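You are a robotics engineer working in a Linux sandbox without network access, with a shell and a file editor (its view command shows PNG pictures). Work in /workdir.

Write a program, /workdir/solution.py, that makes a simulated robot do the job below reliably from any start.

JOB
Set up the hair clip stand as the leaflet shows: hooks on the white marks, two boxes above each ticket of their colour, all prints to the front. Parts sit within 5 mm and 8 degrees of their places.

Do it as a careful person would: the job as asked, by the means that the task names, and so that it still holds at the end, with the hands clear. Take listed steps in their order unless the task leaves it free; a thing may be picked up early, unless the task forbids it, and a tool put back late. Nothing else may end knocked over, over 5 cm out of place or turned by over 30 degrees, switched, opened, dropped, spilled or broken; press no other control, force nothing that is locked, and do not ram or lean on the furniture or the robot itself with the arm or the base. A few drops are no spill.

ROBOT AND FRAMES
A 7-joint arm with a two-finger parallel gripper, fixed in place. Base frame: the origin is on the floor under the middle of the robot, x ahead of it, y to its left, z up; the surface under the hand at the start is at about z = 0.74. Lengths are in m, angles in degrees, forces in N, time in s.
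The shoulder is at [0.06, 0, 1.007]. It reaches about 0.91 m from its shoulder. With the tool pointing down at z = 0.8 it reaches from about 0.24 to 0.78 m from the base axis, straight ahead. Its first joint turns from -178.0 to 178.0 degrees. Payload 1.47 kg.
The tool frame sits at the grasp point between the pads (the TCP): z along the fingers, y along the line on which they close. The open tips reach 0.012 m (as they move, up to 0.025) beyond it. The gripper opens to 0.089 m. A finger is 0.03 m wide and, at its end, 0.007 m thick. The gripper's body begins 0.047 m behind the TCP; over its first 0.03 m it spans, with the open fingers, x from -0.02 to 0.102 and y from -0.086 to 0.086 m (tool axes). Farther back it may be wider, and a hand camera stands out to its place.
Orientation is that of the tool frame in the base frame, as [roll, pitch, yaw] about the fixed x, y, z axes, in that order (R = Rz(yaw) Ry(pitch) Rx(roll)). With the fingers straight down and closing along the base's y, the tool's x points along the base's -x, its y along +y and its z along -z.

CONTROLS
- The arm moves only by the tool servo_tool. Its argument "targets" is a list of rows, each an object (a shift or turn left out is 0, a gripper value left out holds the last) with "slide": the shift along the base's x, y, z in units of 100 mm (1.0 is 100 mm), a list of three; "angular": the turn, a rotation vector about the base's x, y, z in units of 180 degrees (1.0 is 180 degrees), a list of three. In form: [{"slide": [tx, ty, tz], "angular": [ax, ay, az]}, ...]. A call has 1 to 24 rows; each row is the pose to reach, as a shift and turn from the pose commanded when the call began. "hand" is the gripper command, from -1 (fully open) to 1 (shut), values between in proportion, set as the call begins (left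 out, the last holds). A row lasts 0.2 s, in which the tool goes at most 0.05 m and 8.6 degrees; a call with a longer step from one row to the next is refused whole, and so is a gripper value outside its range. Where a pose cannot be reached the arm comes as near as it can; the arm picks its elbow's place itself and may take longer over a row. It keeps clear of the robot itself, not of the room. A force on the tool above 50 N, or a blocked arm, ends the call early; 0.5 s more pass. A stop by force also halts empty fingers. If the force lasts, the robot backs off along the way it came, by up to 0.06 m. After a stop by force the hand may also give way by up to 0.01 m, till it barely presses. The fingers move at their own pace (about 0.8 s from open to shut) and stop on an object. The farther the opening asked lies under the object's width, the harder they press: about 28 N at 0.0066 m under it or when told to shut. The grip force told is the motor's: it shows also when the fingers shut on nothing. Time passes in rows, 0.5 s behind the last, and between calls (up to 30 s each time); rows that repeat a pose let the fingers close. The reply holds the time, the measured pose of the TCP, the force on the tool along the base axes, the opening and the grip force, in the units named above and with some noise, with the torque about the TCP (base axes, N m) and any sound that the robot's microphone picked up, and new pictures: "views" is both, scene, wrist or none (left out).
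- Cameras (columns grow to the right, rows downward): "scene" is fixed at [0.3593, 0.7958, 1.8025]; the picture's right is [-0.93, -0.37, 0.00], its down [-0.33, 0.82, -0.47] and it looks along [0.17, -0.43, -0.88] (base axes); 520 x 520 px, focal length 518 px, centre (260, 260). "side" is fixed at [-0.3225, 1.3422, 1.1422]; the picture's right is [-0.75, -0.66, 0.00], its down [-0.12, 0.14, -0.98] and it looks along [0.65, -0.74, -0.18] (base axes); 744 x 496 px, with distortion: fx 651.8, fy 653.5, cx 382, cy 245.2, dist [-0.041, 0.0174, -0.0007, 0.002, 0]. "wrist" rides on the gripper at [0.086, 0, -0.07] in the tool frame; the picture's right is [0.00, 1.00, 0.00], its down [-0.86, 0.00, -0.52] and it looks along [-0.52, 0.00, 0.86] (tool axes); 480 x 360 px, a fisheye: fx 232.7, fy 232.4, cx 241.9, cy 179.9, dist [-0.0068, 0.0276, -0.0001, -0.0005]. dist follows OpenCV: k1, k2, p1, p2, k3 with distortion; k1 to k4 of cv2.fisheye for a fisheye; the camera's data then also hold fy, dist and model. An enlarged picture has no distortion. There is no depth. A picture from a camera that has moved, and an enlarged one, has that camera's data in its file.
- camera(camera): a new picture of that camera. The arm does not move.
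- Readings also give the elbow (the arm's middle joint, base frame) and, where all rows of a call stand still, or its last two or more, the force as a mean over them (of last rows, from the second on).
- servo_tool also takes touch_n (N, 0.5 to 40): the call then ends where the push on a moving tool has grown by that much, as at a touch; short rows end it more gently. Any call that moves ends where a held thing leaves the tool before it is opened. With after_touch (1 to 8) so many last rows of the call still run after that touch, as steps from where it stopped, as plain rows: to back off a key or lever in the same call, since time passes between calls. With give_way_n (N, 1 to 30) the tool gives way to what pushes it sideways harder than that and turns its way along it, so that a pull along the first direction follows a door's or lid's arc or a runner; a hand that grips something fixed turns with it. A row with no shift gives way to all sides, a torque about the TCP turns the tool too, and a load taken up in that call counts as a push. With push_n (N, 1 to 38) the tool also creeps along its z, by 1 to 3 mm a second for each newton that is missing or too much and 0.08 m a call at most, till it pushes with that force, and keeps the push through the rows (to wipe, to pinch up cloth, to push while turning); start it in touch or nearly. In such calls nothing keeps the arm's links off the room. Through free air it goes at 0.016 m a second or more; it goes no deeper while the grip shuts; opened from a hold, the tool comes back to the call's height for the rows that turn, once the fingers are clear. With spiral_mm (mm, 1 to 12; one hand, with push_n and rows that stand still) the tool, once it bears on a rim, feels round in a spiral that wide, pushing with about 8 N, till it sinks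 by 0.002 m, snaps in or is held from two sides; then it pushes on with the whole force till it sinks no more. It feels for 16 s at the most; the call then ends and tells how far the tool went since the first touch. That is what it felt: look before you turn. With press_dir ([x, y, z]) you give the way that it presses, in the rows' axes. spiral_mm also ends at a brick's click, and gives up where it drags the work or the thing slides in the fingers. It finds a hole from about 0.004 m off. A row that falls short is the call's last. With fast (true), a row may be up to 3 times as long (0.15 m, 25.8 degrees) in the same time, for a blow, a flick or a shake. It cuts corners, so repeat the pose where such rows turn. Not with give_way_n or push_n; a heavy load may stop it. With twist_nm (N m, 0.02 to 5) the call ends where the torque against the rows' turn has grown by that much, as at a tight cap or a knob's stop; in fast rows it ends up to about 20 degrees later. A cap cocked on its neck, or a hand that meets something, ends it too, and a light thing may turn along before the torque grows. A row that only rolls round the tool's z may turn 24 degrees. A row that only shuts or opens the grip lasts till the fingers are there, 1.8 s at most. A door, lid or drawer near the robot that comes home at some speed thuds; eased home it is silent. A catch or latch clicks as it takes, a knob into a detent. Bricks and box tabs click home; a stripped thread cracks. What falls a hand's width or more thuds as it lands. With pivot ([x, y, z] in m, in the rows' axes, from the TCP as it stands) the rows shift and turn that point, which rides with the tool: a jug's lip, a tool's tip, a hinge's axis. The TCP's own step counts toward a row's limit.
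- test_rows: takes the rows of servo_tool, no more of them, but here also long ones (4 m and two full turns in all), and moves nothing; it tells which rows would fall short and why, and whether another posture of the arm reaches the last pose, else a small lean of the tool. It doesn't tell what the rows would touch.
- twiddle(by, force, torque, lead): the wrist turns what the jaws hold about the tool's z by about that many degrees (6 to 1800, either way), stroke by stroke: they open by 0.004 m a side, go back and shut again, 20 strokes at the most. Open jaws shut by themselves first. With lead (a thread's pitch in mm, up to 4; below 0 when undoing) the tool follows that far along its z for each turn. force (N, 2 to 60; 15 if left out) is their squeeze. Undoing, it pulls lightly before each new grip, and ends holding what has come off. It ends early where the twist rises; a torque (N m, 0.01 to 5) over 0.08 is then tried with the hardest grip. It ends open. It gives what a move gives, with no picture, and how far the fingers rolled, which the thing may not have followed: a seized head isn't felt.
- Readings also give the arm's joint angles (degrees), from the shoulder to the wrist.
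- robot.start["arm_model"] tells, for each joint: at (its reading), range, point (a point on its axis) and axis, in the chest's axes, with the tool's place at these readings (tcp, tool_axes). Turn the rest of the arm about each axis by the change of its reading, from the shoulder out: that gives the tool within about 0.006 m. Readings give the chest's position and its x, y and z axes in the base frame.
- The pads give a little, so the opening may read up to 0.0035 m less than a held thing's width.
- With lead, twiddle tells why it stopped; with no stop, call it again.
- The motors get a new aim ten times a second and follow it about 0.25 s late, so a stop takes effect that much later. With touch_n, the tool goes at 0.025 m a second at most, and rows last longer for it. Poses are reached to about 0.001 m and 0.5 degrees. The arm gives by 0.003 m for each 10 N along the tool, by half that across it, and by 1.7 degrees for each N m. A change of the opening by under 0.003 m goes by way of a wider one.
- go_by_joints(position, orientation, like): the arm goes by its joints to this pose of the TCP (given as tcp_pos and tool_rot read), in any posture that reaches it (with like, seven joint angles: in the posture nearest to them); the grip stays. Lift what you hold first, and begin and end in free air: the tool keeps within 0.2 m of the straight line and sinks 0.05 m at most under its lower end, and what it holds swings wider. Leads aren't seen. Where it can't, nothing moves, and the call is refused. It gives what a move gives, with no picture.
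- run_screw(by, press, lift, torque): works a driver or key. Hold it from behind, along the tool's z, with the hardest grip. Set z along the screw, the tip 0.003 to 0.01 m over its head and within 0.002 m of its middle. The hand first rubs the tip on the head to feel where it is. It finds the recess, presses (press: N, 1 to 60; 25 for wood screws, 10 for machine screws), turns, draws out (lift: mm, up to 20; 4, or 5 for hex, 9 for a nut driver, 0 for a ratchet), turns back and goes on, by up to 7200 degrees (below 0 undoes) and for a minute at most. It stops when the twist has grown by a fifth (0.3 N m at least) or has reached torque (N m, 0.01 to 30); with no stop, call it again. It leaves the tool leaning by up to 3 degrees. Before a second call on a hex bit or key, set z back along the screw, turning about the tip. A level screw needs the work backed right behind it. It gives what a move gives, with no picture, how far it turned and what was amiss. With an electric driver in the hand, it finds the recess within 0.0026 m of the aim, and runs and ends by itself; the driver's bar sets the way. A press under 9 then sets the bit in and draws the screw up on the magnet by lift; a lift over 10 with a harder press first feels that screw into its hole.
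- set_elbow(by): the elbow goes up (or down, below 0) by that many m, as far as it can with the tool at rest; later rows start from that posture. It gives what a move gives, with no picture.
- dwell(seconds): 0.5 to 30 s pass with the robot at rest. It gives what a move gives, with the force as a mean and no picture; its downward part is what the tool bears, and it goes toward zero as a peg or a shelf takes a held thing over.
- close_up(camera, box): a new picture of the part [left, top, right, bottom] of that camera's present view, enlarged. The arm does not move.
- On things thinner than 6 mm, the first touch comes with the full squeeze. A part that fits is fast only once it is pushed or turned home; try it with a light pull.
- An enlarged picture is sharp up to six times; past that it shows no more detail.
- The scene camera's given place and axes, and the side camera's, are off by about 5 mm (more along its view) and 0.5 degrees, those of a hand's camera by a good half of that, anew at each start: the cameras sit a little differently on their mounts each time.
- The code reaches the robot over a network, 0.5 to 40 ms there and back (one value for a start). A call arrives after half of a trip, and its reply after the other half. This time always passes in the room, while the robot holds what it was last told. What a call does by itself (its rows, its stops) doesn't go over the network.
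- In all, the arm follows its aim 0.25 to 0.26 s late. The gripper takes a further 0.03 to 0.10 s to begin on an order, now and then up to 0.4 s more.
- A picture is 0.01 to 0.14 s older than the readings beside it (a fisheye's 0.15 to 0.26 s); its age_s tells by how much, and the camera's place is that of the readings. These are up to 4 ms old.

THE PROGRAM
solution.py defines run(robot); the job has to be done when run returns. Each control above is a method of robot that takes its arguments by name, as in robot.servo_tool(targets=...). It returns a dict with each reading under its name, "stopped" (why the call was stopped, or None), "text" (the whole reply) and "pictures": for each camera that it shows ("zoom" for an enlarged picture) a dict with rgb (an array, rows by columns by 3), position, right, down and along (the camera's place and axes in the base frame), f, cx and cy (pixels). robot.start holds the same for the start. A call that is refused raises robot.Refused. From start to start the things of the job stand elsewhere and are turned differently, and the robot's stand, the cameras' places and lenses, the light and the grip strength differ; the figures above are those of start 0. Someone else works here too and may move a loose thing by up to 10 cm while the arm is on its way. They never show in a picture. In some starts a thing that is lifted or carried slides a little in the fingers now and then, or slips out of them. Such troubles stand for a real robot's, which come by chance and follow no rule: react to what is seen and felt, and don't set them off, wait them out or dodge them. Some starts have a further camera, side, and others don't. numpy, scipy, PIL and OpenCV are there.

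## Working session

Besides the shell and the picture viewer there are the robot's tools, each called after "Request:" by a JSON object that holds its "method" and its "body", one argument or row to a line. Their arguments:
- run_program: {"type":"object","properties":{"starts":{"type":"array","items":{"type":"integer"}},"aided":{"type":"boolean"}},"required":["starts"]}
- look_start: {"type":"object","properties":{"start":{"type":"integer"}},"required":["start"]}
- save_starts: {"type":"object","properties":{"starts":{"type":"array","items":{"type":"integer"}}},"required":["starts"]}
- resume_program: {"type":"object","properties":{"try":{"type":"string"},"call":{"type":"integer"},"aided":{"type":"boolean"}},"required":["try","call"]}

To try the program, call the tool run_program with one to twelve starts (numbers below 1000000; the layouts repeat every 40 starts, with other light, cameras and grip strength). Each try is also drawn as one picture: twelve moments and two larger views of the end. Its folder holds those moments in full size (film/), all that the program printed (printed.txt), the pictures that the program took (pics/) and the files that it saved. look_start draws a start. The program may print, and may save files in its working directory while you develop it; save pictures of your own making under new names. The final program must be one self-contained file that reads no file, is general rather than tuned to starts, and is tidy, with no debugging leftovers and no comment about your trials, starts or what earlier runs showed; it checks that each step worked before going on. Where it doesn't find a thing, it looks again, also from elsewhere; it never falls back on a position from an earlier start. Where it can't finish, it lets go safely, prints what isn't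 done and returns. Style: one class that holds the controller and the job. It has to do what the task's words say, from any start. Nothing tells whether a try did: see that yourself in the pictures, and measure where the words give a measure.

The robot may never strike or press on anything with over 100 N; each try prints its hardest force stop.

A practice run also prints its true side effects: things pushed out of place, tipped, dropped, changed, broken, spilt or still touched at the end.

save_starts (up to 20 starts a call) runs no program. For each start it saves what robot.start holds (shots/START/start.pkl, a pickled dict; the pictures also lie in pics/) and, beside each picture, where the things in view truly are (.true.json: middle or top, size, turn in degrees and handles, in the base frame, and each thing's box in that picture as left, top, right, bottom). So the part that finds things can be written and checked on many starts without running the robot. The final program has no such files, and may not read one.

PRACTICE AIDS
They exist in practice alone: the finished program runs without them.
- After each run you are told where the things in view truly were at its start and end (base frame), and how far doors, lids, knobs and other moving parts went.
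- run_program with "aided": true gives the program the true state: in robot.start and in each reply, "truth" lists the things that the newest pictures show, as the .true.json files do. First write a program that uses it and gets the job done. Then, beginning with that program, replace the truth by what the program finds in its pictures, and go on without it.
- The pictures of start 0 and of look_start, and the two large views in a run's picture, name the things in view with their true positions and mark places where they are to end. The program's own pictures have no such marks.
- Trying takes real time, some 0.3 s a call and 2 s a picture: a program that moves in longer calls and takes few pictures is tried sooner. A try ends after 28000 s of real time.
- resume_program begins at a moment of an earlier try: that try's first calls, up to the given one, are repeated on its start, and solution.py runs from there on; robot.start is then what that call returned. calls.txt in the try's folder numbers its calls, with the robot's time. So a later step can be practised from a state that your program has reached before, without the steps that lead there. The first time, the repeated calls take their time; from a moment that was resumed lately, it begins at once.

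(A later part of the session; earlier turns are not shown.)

```bash
cd /workdir; cat src/f_grips.py
```

```text
# ---------------------------------------------------------------- grips and routes

DOWN = turn('y', 180)
FLIPS = np.eye(4), turn('z', 180)
CLOSING = {'x': turn('z', 90) @ DOWN, 'y': DOWN, 'z': turn('x', 90) @ DOWN}


def straddle(section, reach, depth):
    """For fingers that reach so deep past a point, and a section's rim about that point: the middle and the span
    of what lies between them, and how far the tips overlap the corner that is met first."""
    across, along = section @ reach[:3, 1], section @ unit(reach[:3, 2] * [0, 1, 1])
    across, along = across[along < depth], along[along < depth]
    return (across.min() + across.max()) / 2, np.ptp(across), depth - along[[across.argmin(), across.argmax()]].min()


def make_grips(axis, face, gap, xs, ys, zs, pitches, rolls=(0,), cost=0.0):
    """Ways to pinch the block `face` of a part along one of its axes, with a cost for each, grouped by opening.

    `hold` is the tool's pose in the held part. `reach` is its pose before the fingers close: with a
    roll, they stand askew, meet the part both at once and tip it into line as they shut.
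    """
    width, groups = np.ptp(face[:, 'xyz'.index(axis)]), defaultdict(list)
    tip = fingertip(width)
    pad = np.array(list(itertools.product(np.arange(-14, 15, 2.0), [0], tip - np.arange(1, 36, 2.0))))
    corners = face[[0, 0, 1, 1, 0], 1:2] * [0, 1, 0] + face[[0, 1, 1, 0, 0], 2:] * [0, 0, 1]
    rim = np.concatenate(np.linspace(corners[:-1], corners[1:], 40))
    for y, z, pitch, roll in itertools.product(ys, zs, pitches, rolls):
        level = CLOSING[axis] @ turn('y', pitch) @ shift(z=5 - tip)
        askew, opening, extra = turn('x', roll) @ level, width + 2 * gap, cost
        if roll:
            sine = abs(level[0, 2])
            middle, span, overlap = straddle(rim - [0, y, z], askew, 5 * np.sqrt(1 - sine ** 2) + 15 * sine)
            if overlap < 5:
                continue
            askew, opening = askew @ shift(y=middle), np.ceil(span + 2 * max(2, gap - abs(roll) / 7))
            extra += 1 + abs(roll) / 5 + 2 * max(0, 9 - overlap)
        for point in (shift(x, y, z) for x in xs):
            touching = apply(point @ level, pad)
            touching = touching[inside(touching, face[None])[:, 0]]
            if len(touching) >= 12:
                total = extra + 100 / len(touching) + np.linalg.norm((touching.mean(0) - face.mean(0))[:2]) / 15
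                groups[opening] += [(point @ level @ flip, point @ askew @ flip, total) for flip in FLIPS]
    return [Record(width=width, opening=opening, **dict(zip(('holds', 'reaches', 'costs'), map(np.array, zip(*grips)))))
            for opening, grips in groups.items()]


def all_round(grips, ends):
    """Grips made for a rod along y, spun round it in steps and set on the rod between these ends."""
    _, run, rise = ends[0] - ends[1]
    frame = shift(*ends.mean(0)) @ turn('x', np.degrees(np.arctan2(rise, run)))
    spins = np.array([frame @ turn('y', angle) for angle in range(0, 360, 15)])[:, None]
    return Record(width=grips.width, opening=grips.opening, costs=np.tile(grips.costs, len(spins)),
                  holds=np.concatenate(spins @ grips.holds), reaches=np.concatenate(spins @ grips.reaches))


def clear_of(shape, grips):
    """Those of the grips with which the hand stays clear of the rest of the part."""
    own = solids(np.eye(4), shape.body)
    gaps = [clearance(grips.reaches @ shift(z=-back), hand_blocks(grips.opening), own, 7) for back in (0, 12, 30)]
    costs = grips.costs + gap_costs(np.min(gaps, axis=0)) / 2
    kept = np.isfinite(costs) & (clearance(grips.holds, hand_blocks(grips.width + 6), own, 2) > 1)
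    return Record(width=grips.width, opening=grips.opening, holds=grips.holds[kept], reaches=grips.reaches[kept],
                  costs=costs[kept])


def presses(part):
    """Tool poses with the shut fingertips just over spots of a part's uppermost face, and a cost for each."""
    (low, high), up = BODIES[part.kind], part.pose[2, :3]
    normal = np.sign(up) * (np.arange(3) == np.abs(up).argmax())
    offsets = np.unique(list(itertools.product((0, -0.35, 0.35), repeat=3)) * (high - low) * (normal == 0), axis=0)
    spots = apply(part.pose, (low + high + normal * (high - low)) / 2 + offsets) + [0, 0, PRESS_GAP]
    tools = [turn('z', heading) @ turn('y', lean) @ turn('z', spin) @ DOWN for lean in (0, 25, 45, 60)
             for heading in range(0, 360, 30) for spin in range(0, 360 if lean else 1, 90)]
    corners = [np.round(np.clip(-20 * (part.pose[:3, :3] @ normal) @ tool[:3, :3], -1, 1)) for tool in tools]
    tools = np.array([tool @ shift(*-corner * [15, 7, fingertip(0)]) for tool, corner in zip(tools, corners)])
    return (np.concatenate([shift(*spot) @ tools for spot in spots]),
            np.repeat(4 * np.linalg.norm(offsets / (high - low + 20), axis=1), len(tools)))


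def gap_costs(gaps):
    """What it costs to pass things by so few mm."""
    return np.where(gaps > 1.6, 1.5 * np.maximum(0, 6 / np.maximum(gaps - 0.5, 1) - 1), np.inf)


def lean_costs(poses):
    """What it costs to hold the tool other than straight down."""
    return 1.5 * np.arccos(np.clip(-poses[:, 2, 2], -1, 1)) ** 1.2


def both_ways(*values):
    return sorted({sign * value for value in values for sign in (1, -1)}, key=abs)


BAR, CLIP = block(-135, 135, -4, 4, -11, 11), block(-13, 13, -7.8, 7.8, -26, 0)
BOX, SIGN = block(-28, 28, -8, 8, 0, 72), block(-135, 135, -2, 2, 0, 62)
SHANK, TAB = block(-1.75, 1.75, -35, 35, -1.75, 1.75), block(-28, 28, -1, 1, 72, 100.8)
BODIES = {'bar': BAR, 'hook': CLIP, 'box': BOX, 'sign': SIGN}
PITCHES, ANY_PITCH = both_ways(0, 10, 20, 30, 40, 50), range(0, 360, 10)
ROLLS, BAR_DEPTHS = both_ways(0, 8, 16, 22, 27, 31, 34, 36, 38, 40), (-3, 0, 2, 3.5, 5, 6, 7, 8, 9)
GRIPS = {
    'bar': (make_grips('y', BAR, 7, both_ways(0, 20, 40), [0], BAR_DEPTHS, PITCHES[:9], ROLLS)
            + make_grips('z', BAR, 4.5, both_ways(0, 20, 40), both_ways(3, 4, 5, 6.5, 8, 10, 12), [0],
                         [side + pitch for side in (0, 180) for pitch in PITCHES[:7]], cost=2)),
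    'hook': (make_grips('y', CLIP, 5.5, both_ways(0, 4, 8), [0], (-9, -6, -3), PITCHES)
             + make_grips('y', CLIP, 4, both_ways(3, 7, 11), [0], (-8, -4, 0), both_ways(50, 60, 70), cost=2)),
    'box': (make_grips('x', BOX, 6, [0], both_ways(0, 3, 6, 9, 12), (50, 58, 64, 69), PITCHES)
            + make_grips('x', BOX, 6, [0], both_ways(5, 7, 9, 11), (42, 54), both_ways(40, 50, 60, 70), cost=2)),
    'sign': (make_grips('y', SIGN, 8, both_ways(0, 20, 40), [0], (34, 44, 50), PITCHES)
             + make_grips('y', SIGN, 8, both_ways(0, 40, 60, 80), [0], (52, 56, 59), PITCHES[:5], ROLLS, cost=3)),
}
# Further grips, good enough for turning a part over or for fetching it nearer.
SPARE_GRIPS = {
    'bar': (make_grips('y', BAR, 7, both_ways(80, 115), [0], BAR_DEPTHS, PITCHES, ROLLS)
            + make_grips('z', BAR, 4.5, both_ways(80, 115), both_ways(3, 4, 5, 6.5, 8, 10, 12), [0],
                         [side + pitch for side in (0, 180) for pitch in PITCHES], cost=2)),
    'hook': (make_grips('y', CLIP, 4, both_ways(0, 5, 9, 13), [0], (0, -4, -9, -16, -22, -26), ANY_PITCH, cost=2)
             + make_grips('x', CLIP, 4, [0], both_ways(0, 4, 8), (0, -4, -9, -16, -22, -26), ANY_PITCH, cost=3)
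             + make_grips('z', CLIP, 4, both_ways(0, 6, 12), both_ways(0, 5, 9), [-13], ANY_PITCH, cost=4)
             + [all_round(*make_grips('x', SHANK, 7, [0], (-20, 0, 14), (-1, 2), both_ways(0, 20, 40)), ROD[:2])]),
    'box': (make_grips('x', BOX, 6, [0], both_ways(0, 3, 5, 7, 9), (20, 36, 54), ANY_PITCH, cost=2)
            + make_grips('y', BOX, 6, both_ways(0, 12, 22), [0], (12, 36, 60), ANY_PITCH, cost=2)
            + make_grips('y', TAB, 7, both_ways(0, 18), [0], (84, 92), both_ways(0, 20, 40, 60, 90), cost=4)
            + make_grips('z', BOX, 5, both_ways(0, 12, 22), both_ways(8, 10, 12, 14, 16), [36], ANY_PITCH, cost=3)),
    'sign': make_grips('z', SIGN, 5, both_ways(0, 35, 70, 105), both_ways(0, 2, 3.5, 7), [31], ANY_PITCH, cost=2),
}
GRIPS, SPARE_GRIPS = ({kind: [clear_of(SHAPES[kind], grips) for grips in families] for kind, families in table.items()}
                      for table in (GRIPS, SPARE_GRIPS))
RELEASE_GAP = 4.0
GRASP_ERROR = 1.0  # how much nearer than planned the hand may pass things, once it holds a part
SET_DOWN_GAP = PRESS_GAP = 6.0
BACK_OFF = 60.0
LIFTS = {'bar': 80, 'hook': 60, 'box': 110, 'sign': 70}
BAR_SEAT = shift(0, 30.3, 161)
HOOK_SEAT = shift(z=15)
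SIGN_SEAT = shift(0, 55.2, 200)
ROWS = (-7.2, -30.2)
HOLE_PLAY = 4.2
SETTLING = 1.0  # how far a box slides down its rod as it is let go
INSPECTED = list(itertools.product((-110, 110), (-60, 45), (120, 180)))
APPROACHES = {'bar': ((-12, 65), (-2, 26), (0, 24)), 'hook': ((0, 48), (0, 32)), 'sign': ((0, 48), (0, 30))}
NUDGES = dict.fromkeys(APPROACHES, [(0, y, 0) for y in both_ways(0, 1.2, 2.4)]
                       + [(x, y, 0) for y in both_ways(0, 1.2) for x in both_ways(2.5)])
NUDGES['box'] = [(0, 0, 0), (0, 0, -3), (0, 0, 3), (3, 0, 0), (-3, 0, 0)]
# A part that stops this near its place holds there by itself.
NEAR_ENOUGH = {'bar': 12, 'hook': 8, 'box': 8, 'sign': 16}


def list_steps(tickets, remote=()):
    """The leaflet's steps, in their order; each knows the step that carries its part, and the one behind it.

    A row of boxes begins at the remote marks, where the hand needs the most room.
    """
    def step(name, kind, base=None, behind=None, colour=None, **place):
        return Record(name=name, kind=kind, base=base, behind=behind, colour=colour, part=None, trail=[], tries=0,
                      swing=0, pointed=np.zeros(3), **place)

    bar = step('bar', 'bar')
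    hooks = [step(f'hook over the {tickets[x]} ticket', 'hook', bar, x=x) for x in sorted(MARKS, key=abs)]
    rear = [step(f'rear {tickets[hook.x]} box', 'box', hook, None, tickets[hook.x], y=ROWS[0])
            for hook in sorted(hooks, key=lambda hook: hook.x not in remote)]
    front = [step(f'front {box.colour} box', 'box', box.base, box, box.colour, y=ROWS[1]) for box in rear]
    return [bar, *hooks, *rear, *front, step('sign', 'sign')]


def seat_of(step, stand):
    """Where a step's part belongs, in the stand's frame."""
    if step.kind in ('bar', 'sign'):
        return BAR_SEAT if step.kind == 'bar' else SIGN_SEAT
    if step.kind == 'hook':
        bar = apply(invert(stand.pose), step.base.part.pose[:3, 3])
        return shift(bar[0] / 2 + step.x, bar[1], BAR_SEAT[2, 3]) @ HOOK_SEAT
    return on_rod(step, stand, step.y) @ shift(z=-HOLE_PLAY)


def on_rod(step, stand, y):
    """A box's pose in the stand's frame with its hole centred on its hook's rod, or ahead of it."""
    rod = apply(invert(stand.pose) @ step.base.part.pose, ROD)[::-1]
    return shift(np.interp(y, rod[:, 1], rod[:, 0]), y, np.interp(y, rod[:, 1], rod[:, 2]) - HOLE_Z)


def route_for(step, stand):
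    """The poses that a step's part passes through: waiting, lined up, on its way, and in its place."""
    seat = seat_of(step, stand)
    if step.kind == 'box':
        seat = shift(y=-SETTLING) @ seat
        bend, tip = apply(invert(stand.pose) @ step.base.part.pose, ROD)[1:, 1]
        stops = [on_rod(step, stand, y) for y in (tip - 38, tip - 8, tip, bend, seat[1, 3])]
        swing = shift(z=HOLE_Z) @ turn('y', step.swing) @ shift(z=-HOLE_Z)
        return [stand.pose @ stop @ swing for stop in stops + [seat]]
    return [stand.pose @ shift(0, y, z) @ seat for y, z in APPROACHES[step.kind] + ((0, 0),)]


def likely_poses(step, stand):
    """Where a mounted part may be found: a long one may be in at one end only, a hanging one may have slid."""
    seat = stand.pose @ seat_of(step, stand)
    if step.kind in ('bar', 'sign'):
        return [seat] + [seat @ shift(z=9.5) @ turn('y', tilt) for tilt in both_ways(4)]
    along = stand.pose[:3, 0 if step.kind == 'hook' else 1]
    offsets = both_ways(0, 6, 12, 18, 24) + [-30, -36, -42, -48] * (step.kind == 'box')
    return [shift(*offset * along) @ blend(step.part.pose, seat, 0.25) for offset in offsets]


def misfit(step, stand):
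    """How far a step's part is from its place: along what carries it and upward (mm), and turned (degrees)."""
    seat, pose = seat_of(step, stand), invert(stand.pose) @ step.part.pose
    mark = np.zeros(3) if step.kind == 'hook' else step.part.shape.middle
    offset = apply(pose, mark) - apply(seat, mark)
    return offset[1 if step.kind == 'box' else 0], offset[2], difference(pose, seat)[1]
```

```bash
cd /workdir; head -c 29000 src/g_job.py
```

```text
# ---------------------------------------------------------------- the controller and the job

class HairClipStand:
    """Drives the arm, keeps track of the parts on the table, and does the leaflet's steps.

    A step that goes wrong raises an error, and is tried again from a new look.
    """

    def __init__(self, robot):
        self.robot, self.arm = robot, read_arm(robot.start)
        self.note(robot.start)
        self.aim = self.tool
        self.camera_on_tool = invert(self.tool) @ read_view(robot.start['pictures']['wrist']).given
        self.mount_error = np.eye(4)
        self.table_rgb = self.table = self.bare = self.free_radius = self.stand = None
        self.step = self.in_work = self.held = self.held_width = self.hold = None
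        self.parts, self.steps = [], []

    # ------------------------------------------------------------ moving

    def note(self, reply):
        self.tool = shift(*np.multiply(reply['tcp_pos'], 1000)) @ turn('xyz', reply['tool_rot'])
        self.joints, self.opening = np.array(reply['joint angles']), reply['opening'] * 1000
        return reply

    def moved(self, reply):
        """Takes in a move's readings and makes sure that a held part is still there."""
        self.note(reply)
        if self.held:
            self.held.came_from, self.held.pose = self.held.pose, self.tool @ invert(self.hold)
            if self.opening < 0.5 * self.held_width:
                self.aim, lost, self.held = self.tool, self.held, None
                raise RuntimeError(f'the {lost.kind} slipped out of the fingers')
        return reply['stopped']

    def jump(self, pose, joints, splits=3):
        """Goes to a pose in free air by the joints, which also ends closest to it; if refused, in shorter moves."""
        try:
            reply = self.robot.go_by_joints(
                position=list(pose[:3, 3] / 1000), like=list(joints),
                orientation=list(Rotation.from_matrix(pose[:3, :3]).as_euler('xyz', degrees=True)))
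        except self.robot.Refused as refusal:
            if not splits:
                raise RuntimeError(f'a move was refused: {refusal}') from refusal
            halfway = (self.joints + joints) / 2
            self.jump(forward(self.arm, halfway[None])[0][0], halfway, splits - 1)
            return self.jump(pose, joints, splits - 1)
        self.aim = pose
        if self.moved(reply) or difference(self.tool, pose)[0] > 6:
            self.aim = self.tool
            raise RuntimeError('a move through free air was stopped')

    def slide(self, poses, touch=None, pace=15.0, **options):
        """Follows straight lines through the poses; with touch (N), tells whether a touch ended it."""
        start, path = self.aim, [self.aim]
        for pose in poses:
            distance, angle = difference(path[-1], pose)
            count, origin = max(1, int(np.ceil(max(distance / pace, angle / 5)))), path[-1]
            path += [blend(origin, pose, k / count) for k in range(1, count + 1)]
        rows = [{'slide': list((pose[:3, 3] - start[:3, 3]) / 100),
                 'angular': list(to_step(pose @ invert(start))[3:] / np.pi)} for pose in path[1:25]]
        reply = self.robot.servo_tool(targets=rows, **options, **({'touch_n': touch} if touch else {}))
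        self.aim = path[len(rows)]
        if self.moved(reply):
            passed = [blend(a, b, share) for a, b in zip(path, path[1:]) for share in np.linspace(0, 1, 30)]
            self.aim = min(passed, key=lambda pose: np.linalg.norm(pose[:3, 3] - self.tool[:3, 3]))
            if not touch:
                raise RuntimeError('the hand met something on its way')
            return True
        return self.slide(path[25:], touch, pace, **options) if len(path) > 25 else False

    def trim(self):
        """Takes out what the arm has left between its aim and its place."""
        for _ in range(2):
            miss = self.aim[:3, 3] - self.tool[:3, 3]
            if not 0.7 < np.linalg.norm(miss) < 5:
                break
            self.moved(self.robot.servo_tool(targets=[{'slide': list(0.8 * miss / 100)}] * 2))

    def line_up(self, pose):
        """Comes to a nearby pose in free air as exactly as the arm can."""
        (joints,), (strain,) = inverse(self.arm, pose[None], self.joints[None])
        if np.isinf(strain) or difference(self.tool, pose)[1] > 20:
            raise RuntimeError('the hand cannot be lined up')
        self.jump(pose, joints)
        self.trim()

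    def set_opening(self, opening):
        hand = float(np.clip(1 - opening / 44.5, -1, 1))
        self.note(self.robot.servo_tool(targets=[{}], hand=hand))

    def obstacles(self, but=None):
        """The table, which the fingertips may graze, the robot's own column and every part that is not in the hand."""
        x, y, z = self.arm.shoulder
        room = solids(np.eye(4), [block(-1500, 1500, -1500, 1500, TABLE_Z - 100, TABLE_Z - 1.3),
                                  block(x - 80, x + 80, y - 80, y + 80, TABLE_Z, z + 70)])
        others = [solids(part.pose, part.shape.body) for part in self.parts if part not in (but, self.held)]
        return tuple(map(np.concatenate, zip(room, *others)))

    def leeway(self, joints):
        """Tool poses for rows of joint angles, and the least gap of hand, load and arm at each."""
        poses, obstacles = forward(self.arm, joints)[0], self.obstacles()
        gaps = np.minimum(clearance(poses, hand_blocks(self.opening), obstacles),
                          arm_clearance(self.arm, joints, obstacles))
        if self.held:
            gaps = np.minimum(gaps, clearance(poses @ invert(self.hold), self.held.shape.body, obstacles))
        return poses, gaps

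    def way_margin(self, stops):
        """The least ratio of room left to room needed, on a way by the joints through these postures."""
        weights = np.array([1, 1, 1, 1, 0.4, 0.4, 0.25]) / 1.2
        joints = np.concatenate([np.linspace(a, b, int(np.abs((b - a) * weights).max()) + 2)
                                 for a, b in zip(stops, stops[1:])])
        poses, gaps = self.leeway(joints)
        needed = np.full(len(gaps), 35.0)
        for end in (0, -1):
            away = np.linalg.norm(poses[:, :3, 3] - poses[end, :3, 3], axis=1)
            needed = np.minimum(needed, 0.7 * max(gaps[end], 4) + 0.15 * away)
        return (gaps / needed).min()

    def raised(self, joints, height):
        """A posture with the tool lifted to a height, and drawn in as far as the reach asks."""
        pose = forward(self.arm, joints[None])[0][0]
        inward = unit((self.arm.shoulder - pose[:3, 3]) * [1, 1, 0])
        options = np.array([shift(*inward * pull + [0, 0, max(0, height - pose[2, 3])]) @ pose
                            for pull in (0, 25, 50, 100, 150, 200, 250)])
        found, strain = inverse(self.arm, options, np.tile(joints, (len(options), 1)))
        usable = np.isfinite(strain) & (np.abs(found - joints).max(1) < 90)
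        return found[usable.argmax()] if usable.any() else joints

    def clearest(self, ways):
        """The first of the ways that has room enough, else the one that has the most, with its margin."""
        best = None, -np.inf
        for way in ways:
            best = max(best, (way, self.way_margin(way)), key=lambda choice: choice[1])
            if best[1] >= 1:
                break
        return best

    def lead_out(self, joints):
        """A posture near this one, back along the tool or to a side, from which the way up is free."""
        pose = forward(self.arm, joints[None])[0][0]
        offsets = [-distance * pose[:3, 2] for distance in (60, 120, 180)]
        offsets += [apply(turn('z', heading), [distance, 0, 10]) for distance in (60, 130) for heading in range(0, 360, 45)]
        poses = np.array([shift(*offset) @ pose for offset in offsets])
        found, strain = inverse(self.arm, poses, np.tile(joints, (len(poses), 1)))
        stops = [joints, *found[np.isfinite(strain)]]
        return self.clearest([joints, stop, self.raised(stop, TABLE_Z + 380)] for stop in stops)[0][1]

    def ways_between(self, start, end):
        """Ways from one posture to another, from the straight one to ever higher ones."""
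        yield [start, end]
        for height in TABLE_Z + np.array([160, 220, 280, 340, 400, 460]):
            up, over = self.raised(start, height), self.raised(end, height)
            yield from ([start, up, end], [start, over, end], [start, up, over, end])

    def ways_to(self, joints):
        """Ways to a posture: plain ones, then ones that first get out from under things, and in under them last."""
        yield from self.ways_between(self.joints, joints)
        for way in self.ways_between(self.lead_out(self.joints), self.lead_out(joints)):
            yield [self.joints, *way, joints]

    def lift_clear(self):
        """Rises gently from between things, as long as that brings nothing nearer."""
        for _ in range(4):
            poses = np.array([shift(z=z) @ self.aim for z in (0, 10, 20)])
            _, gaps = self.leeway(inverse(self.arm, poses, np.tile(self.joints, (3, 1)))[0])
            if gaps[0] > 8 or gaps.min() < gaps[0] - 1 or self.slide(poses[-1:], touch=4):
                break

    def travel(self, pose, joints):
        """Goes to a pose by the lowest way that keeps clear of everything known."""
        self.lift_clear()
        way, margin = self.clearest(self.ways_to(joints))
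        if margin < 0.3:
            raise RuntimeError('there is no clear way')
        stops = []
        for a, b in zip(way, way[1:]):
            stops += list(np.linspace(a, b, int(np.ceil(np.abs(b - a)[:6].max() / 75 - 0.01)) + 1)[1:])
        for stop in stops[:-1]:
            self.jump(forward(self.arm, stop[None])[0][0], stop)
        self.jump(pose, joints)

    # ------------------------------------------------------------ looking

    def wrist_view(self, picture):
        view = read_view(picture)
        view.camera, view.tool, view.opening = view.given @ self.mount_error, self.tool, self.opening
        return view

    def look(self):
        """A picture from the hand, once the arm has come to rest."""
        reply = self.robot.servo_tool(targets=[{}], views='wrist')
        self.moved(reply)
        return self.wrist_view(reply['pictures']['wrist'])

    def zoom(self, view, points, margin=12.0):
        """An enlarged picture of the points in the view just taken."""
        pixels, size = project(view, points), np.array(view.rgb.shape[1::-1])
        half = np.clip(np.ptp(pixels, axis=0).max() / 2 + margin, 40, 120)
        centre = np.clip((pixels.min(0) + pixels.max(0)) / 2, half, size - half)
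        reply = self.robot.close_up(camera='wrist', box=[float(edge) for edge in np.r_[centre - half, centre + half]])
        return self.wrist_view(reply['pictures']['zoom'])

    def look_at(self, target, heading, tilt, distance):
        """Looks at a point from as nearly as it can the given way: heading and tilt of the line of sight."""
        options = list(itertools.product((0, -25, 25, -50, 50, 180), (0, -12, -24, 10), range(0, 360, 45), (1, 1.25)))
        sights = np.array([turn('z', heading + swing) @ turn('y', -tilt - nod) @ DOWN for swing, nod, _, _ in options])
        poses = np.array([shift(*target) @ sight @ turn('z', 90 + roll) @ shift(z=-distance * scale)
                          for sight, (_, _, roll, scale) in zip(sights, options)]) @ invert(self.camera_on_tool)
        lean = np.degrees(np.arccos(np.clip(-poses[:, 2, 2], -1, 1)))
        costs = (np.degrees(np.arccos(np.clip(sights[:, :3, 2] @ sights[0, :3, 2], -1, 1))) / 6 + lean / 25
                 + [4 * (scale - 1) for *_, scale in options])
        wrists = poses[:, :3, 3] - 150 * poses[:, :3, 2]
        indoors = on_table(wrists, self.table, 70) | (np.linalg.norm((wrists - self.arm.shoulder)[:, :2], axis=1) < 500)
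        poses, costs = poses[indoors & (lean < 65)], costs[indoors & (lean < 65)]
        joints, strain = postures(self.arm, poses)
        costs += strain + np.abs(joints - self.joints).max(1) / 150
        costs[self.leeway(joints)[1] < 25] = np.inf
        if not np.isfinite(costs).any():
            raise RuntimeError('there is no place to look from')
        self.travel(poses[costs.argmin()], joints[costs.argmin()])
        return self.look()

    def heading_of(self, point):
        return np.degrees(np.arctan2(*(point - self.arm.shoulder)[1::-1]))

    def read_colours(self, views, covered=()):
        for view in views:
            if not hasattr(view, 'colours'):
                view.colours = colour_maps(view.rgb, self.table_rgb)
            view.open = open_pixels(view, covered)

    def others(self, part):
        return [other for other in self.parts if other is not part]

    def of_kind(self, *kinds):
        return [part for part in self.parts if part.kind in kinds]

    def loose(self, kind, colour):
        return [part for part in self.of_kind(kind) if part.colour == colour and not part.mounted]

    def look_closely(self, part):
        """A picture of a part from where the hand is, and an enlarged one."""
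        view = self.look()
        return [view, self.zoom(view, apply(part.pose, part.shape.points))]

    def look_around(self, target, distance, tilt=22, swings=(70, 180, -70)):
        """Pictures of a place from several sides."""
        return [self.look_at(target, self.heading_of(target) + swing, tilt, distance) for swing in swings]

    def refit(self, part, views, slack, least=0.55, **options):
        """Fits a part to the views, and tells whether it is about where it was taken to be."""
        before = part.pose
        fit_edges([part], views, slack, self.others(part), **options)
        if part.support < least:
            part.pose = before
        elif part is self.stand:
            pose, part.pose = part.pose, before
            self.shift_stand(pose)
        return part.support >= least

    def turn_to_print(self, part, views):
        """Turns a part's model round if the views show its print on the other side; tells if it did."""
        wrong = print_evidence(views, part, self.parts) < -0.06
        if wrong:
            part.pose = part.pose @ turn('z', 180)
        return wrong

    # ------------------------------------------------------------ finding the parts

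    def find(self, views, kind, colour=None, wanted=1, centre=None, radius=None):
        """The best few places of a kind of part, over the whole table or, from close views, about a centre."""
        close = centre is not None and kind in HOLDERS
        if centre is None:
            centre, radius = (self.table.min(0) + self.table.max(0)) / 2, np.ptp(self.table, axis=0).max() / 2
        taken = [part for part in self.parts if HOLDERS.get(kind) != part.kind and HOLDERS.get(part.kind) != kind
                 and not part.mounted and part is not self.held]

        def allowed(places):
            free = on_table(places, self.table, -40 if kind == 'leaflet' else -10)
            return free & (distance_to(places + [0, 0, 5], bodies_of(taken)).min(-1) > 4) if taken else free

        found = [part for rest in RESTS.get(kind, [np.eye(4)])
                 for part in candidates(views, kind, colour, rest, centre, radius, allowed, 2 + 2 * wanted)]
        for part in found:
            fit_edges([part], views, LOOSE if close else STANDING, self.parts if close else self.of_kind('stand'))
        best = []
        for part in sorted(found, key=lambda part: -part.score - part.support):
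            least_support, least_merit = SURE[kind] if close else (0, 0.9)
            sure = part.support > least_support and part.score + part.support > least_merit
            if sure and all(apart(part, other) for other in best + self.of_kind(kind)):
                best.append(part)
        for part in best[:wanted]:
            if kind in ('box', 'sign', 'leaflet') and part.pose[:2, 1] @ (part.pose[:3, 3] - self.arm.shoulder)[:2] < 0:
                part.pose = part.pose @ turn('z', 180)
        return best[:wanted]

    def find_fallen(self, views, kind, colour, centre, guesses):
        """The likeliest place, if there is any, of a part that rests any way up on the things known."""
        obstacles = self.obstacles()
        found = tumbled(views, kind, colour, centre, self.table, obstacles)
        found += [part for part in guesses if part.colour == colour]
        for part in found:
            part.astray = True
            fit_edges([part], views, TUMBLED, self.parts)
        found = [part for part in found if -7 < clearance([part.pose], part.shape.body, obstacles)[0] < 5
                 and part.support > 0.45 and all(apart(part, other) for other in self.of_kind(kind))]
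        return sorted(found, key=lambda part: -part.support - 0.15 * part.score)[:1]

    def sweep(self, radius, height):
        """Pictures of the whole table from an arc high above it."""
        scene = read_view(self.robot.start['pictures']['scene'])
        green = table_pixels(scene.rgb)
        self.table_rgb = np.median(scene.rgb[green], axis=0)
        rays = np.c_[(np.argwhere(green)[::20, ::-1] - scene.centre) / scene.focal, np.ones(green.sum())[::20]]
        rays = rays @ scene.camera[:3, :3].T
        points = scene.camera[:3, 3] + rays * (TABLE_Z - scene.camera[2, 3]) / rays[:, 2:]
        right, left = np.percentile([self.heading_of(point) for point in points], [2, 98])
        views = []
        for heading in np.linspace(left - 10, right + 10, 5):
            pose = (shift(*self.arm.shoulder[:2]) @ turn('z', heading) @ shift(radius, 0, TABLE_Z + height)
                    @ turn('y', -35) @ turn('z', 180) @ DOWN)
            self.travel(pose, postures(self.arm, [pose])[0][0])
            views.append(self.look())
        self.table_rgb = np.median(np.concatenate([view.rgb[table_pixels(view.rgb)] for view in views]), axis=0)
        return views

    def survey(self, radius, height):
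        """Finds the things on the table, measures the stand, and lists the steps by its tickets."""
        views = self.sweep(radius, height)
        self.parts = []
        self.read_colours(views)
        self.bare, self.free_radius = bare_table(views)
        self.table = cv2.convexHull(self.bare[:, :2].astype(np.float32))[:, 0]
        for kind in ('stand', 'leaflet'):
            self.parts += self.find(views, kind)
            self.read_colours(views, self.parts)
        if not self.of_kind('stand'):
            raise RuntimeError('the stand was not found')
        self.stand, = self.of_kind('stand')
        self.study_stand(views)
        tickets = self.read_tickets()
        for kind in ('carton', 'hook holder', 'sign'):
            self.parts += self.find(views, kind)
        for sign in self.of_kind('sign'):
            self.parts += self.find(views, 'sign holder', centre=middle_of(sign), radius=130)
        for kind in ('bar holder', 'bar'):
            self.parts += self.find(views, kind)
        for kind in ('box', 'sign', 'hook'):
            for part in self.of_kind(HOLDERS[kind]) or self.of_kind(kind):
                self.take_stock(middle_of(part), kind)
        self.steps = list_steps(tickets, self.remote_marks())

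    def remote_marks(self):
        """The marks at which the tip of a hook is all but out of the arm's reach."""
        tips = apply(self.stand.pose @ BAR_SEAT, ROD[-1] + np.outer(MARKS, [1, 0, 0]))
        return np.compress(np.linalg.norm((tips - self.arm.shoulder)[:, :2], axis=1) > 685, MARKS)

    def take_stock(self, place, kind):
        """Looks closely round a place, and there finds anew the loose parts of a kind, and their holder.

        If any are missing, it looks again from lower down, also for parts that have fallen over.
        """
        target, distance = np.r_[place[:2], TABLE_Z + 25], 240 if kind == 'hook' else 310
        views = self.look_around(target, distance)
        known, fallen = self.parts, []
        self.parts = [part for part in known if part.mounted or part.kind not in (kind, HOLDERS[kind])
                      or np.linalg.norm((middle_of(part) - place)[:2]) > 170]
        for again in (False, True):
            self.read_colours(views, self.of_kind('stand', 'leaflet'))
            if not self.of_kind(HOLDERS[kind]):
                self.parts += (self.find(views, HOLDERS[kind], centre=place, radius=200)
                               or [part for part in known if part.kind == HOLDERS[kind]])
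            for colour in self.missing(kind):
                self.parts += self.find(views, kind, colour, self.missing(kind)[colour], place, 200)
            fallen = [part for colour in self.missing(kind)
                      for part in self.find_fallen(views, kind, colour, place, fallen)]
            if again or not self.missing(kind):
                self.parts += [part for part in fallen if part.support > SURE[kind][0]]
                break
            views += self.look_around(middle_of(fallen[0]) if fallen else target, distance, 42, (-90, 0, 90, 180))
        for part in self.of_kind(kind):
            if not part.mounted:
                if kind == 'box' or (part.astray and kind != 'hook'):
                    self.settle(part, views)
                self.turn_to_print(part, views)
                # A falling sign tips over its long edge, so the way it pointed tells its top from its bottom.
                if kind == 'sign' and part.astray and self.step and part.pose[:3, 0] @ self.step.pointed < 0:
                    part.pose = part.pose @ shift(z=2 * part.shape.middle[2]) @ turn('y', 180)

    def settle(self, part, views):
        """Sets a part that seems to rest on a face level on the ground under it, where the views agree with that."""
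        before, middle, ground = part.pose, middle_of(part), TABLE_Z
        for other in self.of_kind(*FLOORS):
            if inside(apply(invert(other.pose), [np.r_[middle[:2], TABLE_Z]]), other.shape.blocks, 3).any():
                ground += FLOORS[other.kind]
        axis = np.abs(before[2, :3]).argmax()
        level = Rotation.align_vectors([[0, 0, np.sign(before[2, axis])]], [before[:3, axis]])[0]
        pose = shift(*middle[:2], ground) @ grounded(part.shape, from_step(np.r_[0, 0, 0, level.as_rotvec()]) @ before)
        if np.ptp(apply(pose, part.shape.points)[:, 2] - apply(before, part.shape.points)[:, 2]) < 14 \
                and abs(apply(pose, part.shape.middle)[2] - middle[2]) < 7:
            support, _ = edge_support(part, views, self.parts)
            part.pose = pose
            if not self.refit(part, views, LEVEL, max(0.5, support - 0.1)):
                part.pose = before

    def missing(self, kind):
        """How many parts of a kind have yet to be found, by colour."""
        return STOCK[kind] - Counter(part.colour for part in self.of_kind(kind))

    def search(self, step):
        """Looks for a step's part where it may have got lost, then at its holder, the stand and all over the table."""
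        places = step.trail + [middle_of(part) for part in self.of_kind(HOLDERS[step.kind]) + [self.stand]]
        places += [apply(shift(*self.arm.shoulder) @ turn('z', heading), [radius, 0, 0])
                   for radius, stride in ((450, 30), (700, 20)) for heading in range(-180, 180, stride)]
        places = np.array(places) * [1, 1, 0]
        for place in spread_out(places[on_table(places, self.table, -60)], 130):
            if self.missing(step.kind)[step.colour]:
                self.take_stock(place, step.kind)

    def find_stand(self):
        """Finds the stand near its last place, and takes what is on it along."""
        stand = self.stand
        views = self.look_around(apply(stand.pose, [0, 0, 70]), 420)
        self.read_colours(views, self.of_kind('leaflet'))
        known, self.parts = self.parts, self.of_kind('leaflet')
        found = self.find(views, 'stand', centre=middle_of(stand), radius=160)
        self.parts = known
        if not found:
            raise RuntimeError('the stand was not found')
        self.shift_stand(found[0].pose)

    def shift_stand(self, pose):
        change = pose @ invert(self.stand.pose)
        for part in self.parts:
            if part.mounted or part is self.stand:
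                part.pose = change @ part.pose

    def study_stand(self, far_views):
        """Measures the stand, and with it the hand camera's true place."""
        target, front = apply(self.stand.pose, [0, 0, 70]), yaw_of(self.stand.pose) + 90
        swings = sorted((0, 90, 180, 270), key=lambda swing: (self.heading_of(target) - front - swing) % 360)
        views = [self.look_at(target, front + swing, 30, 330) for swing in swings]
        error = fit_edges([self.stand], views + far_views, [10, 10, 1, 0.05, 0.05, 5],
                          mount_slack=[3, 3, 4, 0.4, 0.4, 0.4], reaches=(8, 6, 4, 3, 2, 1.5, 1, 1, 1))
        if min(edge_support(self.stand, [view], [self.stand])[0] for view in views) < 0.6:
            raise RuntimeError('the stand could not be measured')
        self.mount_error = self.mount_error @ error

    def read_tickets(self):
        """The colour of the ticket under each mark."""
        view = self.look_at(apply(self.stand.pose, [0, -72, 25]), yaw_of(self.stand.pose) + 90, 40, 230)
        self.read_colours([view])
        if not self.refit(self.stand, [view], LEVEL):
            raise RuntimeError('the stand is not where it was')

        def match(x, colour):
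            pixels = project(view, apply(self.stand.pose, patch(x - 26, x + 26, -75.3, 24, 31)))
            return sample(view.colours[colour], pixels[None]).mean()

        order = max(itertools.permutations(BOX_COLOURS), key=lambda colours: sum(map(match, MARKS, colours)))
        return dict(zip(MARKS, order))

    # ------------------------------------------------------------ planning a grasp

    def rate(self, poses, hand, obstacles):
        """For rows of tool poses close to each other, a cost by their gaps and strain, and the first postures."""
        gaps = clearance(poses.reshape(-1, 4, 4), hand, obstacles, 8).reshape(poses.shape[:2])
        costs, first = gap_costs(gaps.min(1) + (GRASP_ERROR if self.held else 0)), np.zeros((len(poses), 7))
        clear = np.isfinite(costs)
        if clear.any():
            first[clear], strain = postures(self.arm, poses[clear, 0])
            for column in range(poses.shape[1]):
                joints, more = inverse(self.arm, poses[clear, column], first[clear])
                usable = (np.abs(joints - first[clear]).max(1) < 60) & (arm_clearance(self.arm, joints, obstacles) > 5)
                strain = np.where(usable, np.maximum(strain, more), np.inf)
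            costs[clear] += strain + lean_costs(poses[clear, 0])
        return costs, first

    def rate_route(self, part, holds, width, route):
        """Costs and first postures for taking a part along a route with these holds, and letting go."""
        poses = [pose @ holds for pose in route] + [route[-1] @ holds @ shift(z=-back) for back in (25, BACK_OFF)]
        hand = hand_blocks(width + 2 * RELEASE_GAP, 2 * RELEASE_GAP)
        return self.rate(np.stack(poses, 1), hand, self.obstacles(but=part))

    def lift_for(self, part):
        """How far a part is first lifted straight up: out of its holder or off its ground, never into what is above."""
        if part.mounted:
            return 3
        heights = np.arange(10, (LIFTS[part.kind] if part.pose[2, 2] > 0.95 else 30) + 1, 10)
        gaps = clearance([shift(z=z) @ part.pose for z in heights], part.shape.body, self.obstacles(but=part))
        nearing = (np.diff(gaps) < -1.5) & (gaps[1:] < 15)
        return heights[nearing.argmax() if nearing.any() else -1]

    def pick_options(self, part, spare=False):
        """Batches of the grips with which the hand can go down to a part, close on it alone and lift it."""
        batches, others, lift = [], self.obstacles(but=part), self.lift_for(part)
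        for grips in GRIPS[part.kind] + SPARE_GRIPS[part.kind] * spare:
            picks = part.pose @ grips.reaches
            wrists = np.linalg.norm(picks[:, :3, 3] - 150 * picks[:, :3, 2] - self.arm.shoulder, axis=1)
            least = grips.costs + lean_costs(picks)
            order = np.argsort(least)
            order = order[(picks[order, 2, 2] < -0.3) & (wrists[order] < 750)]
            batches += [(least[order[i]], grips, order[i:i + 150]) for i in range(0, len(order), 150)]
        for least, grips, batch in sorted(batches, key=lambda batch: batch[0]):
            closing = hand_blocks(grips.opening, grips.opening - grips.width)
            costs = grips.costs[batch] + gap_costs(clearance(part.pose @ grips.reaches[batch], closing, others, 8))
            batch, costs = batch[np.isfinite(costs)], costs[np.isfinite(costs)]
            if not len(batch):
                continue
            picks = part.pose @ grips.reaches[batch]
            stops = [picks @ shift(z=-back) for back in (BAC
```

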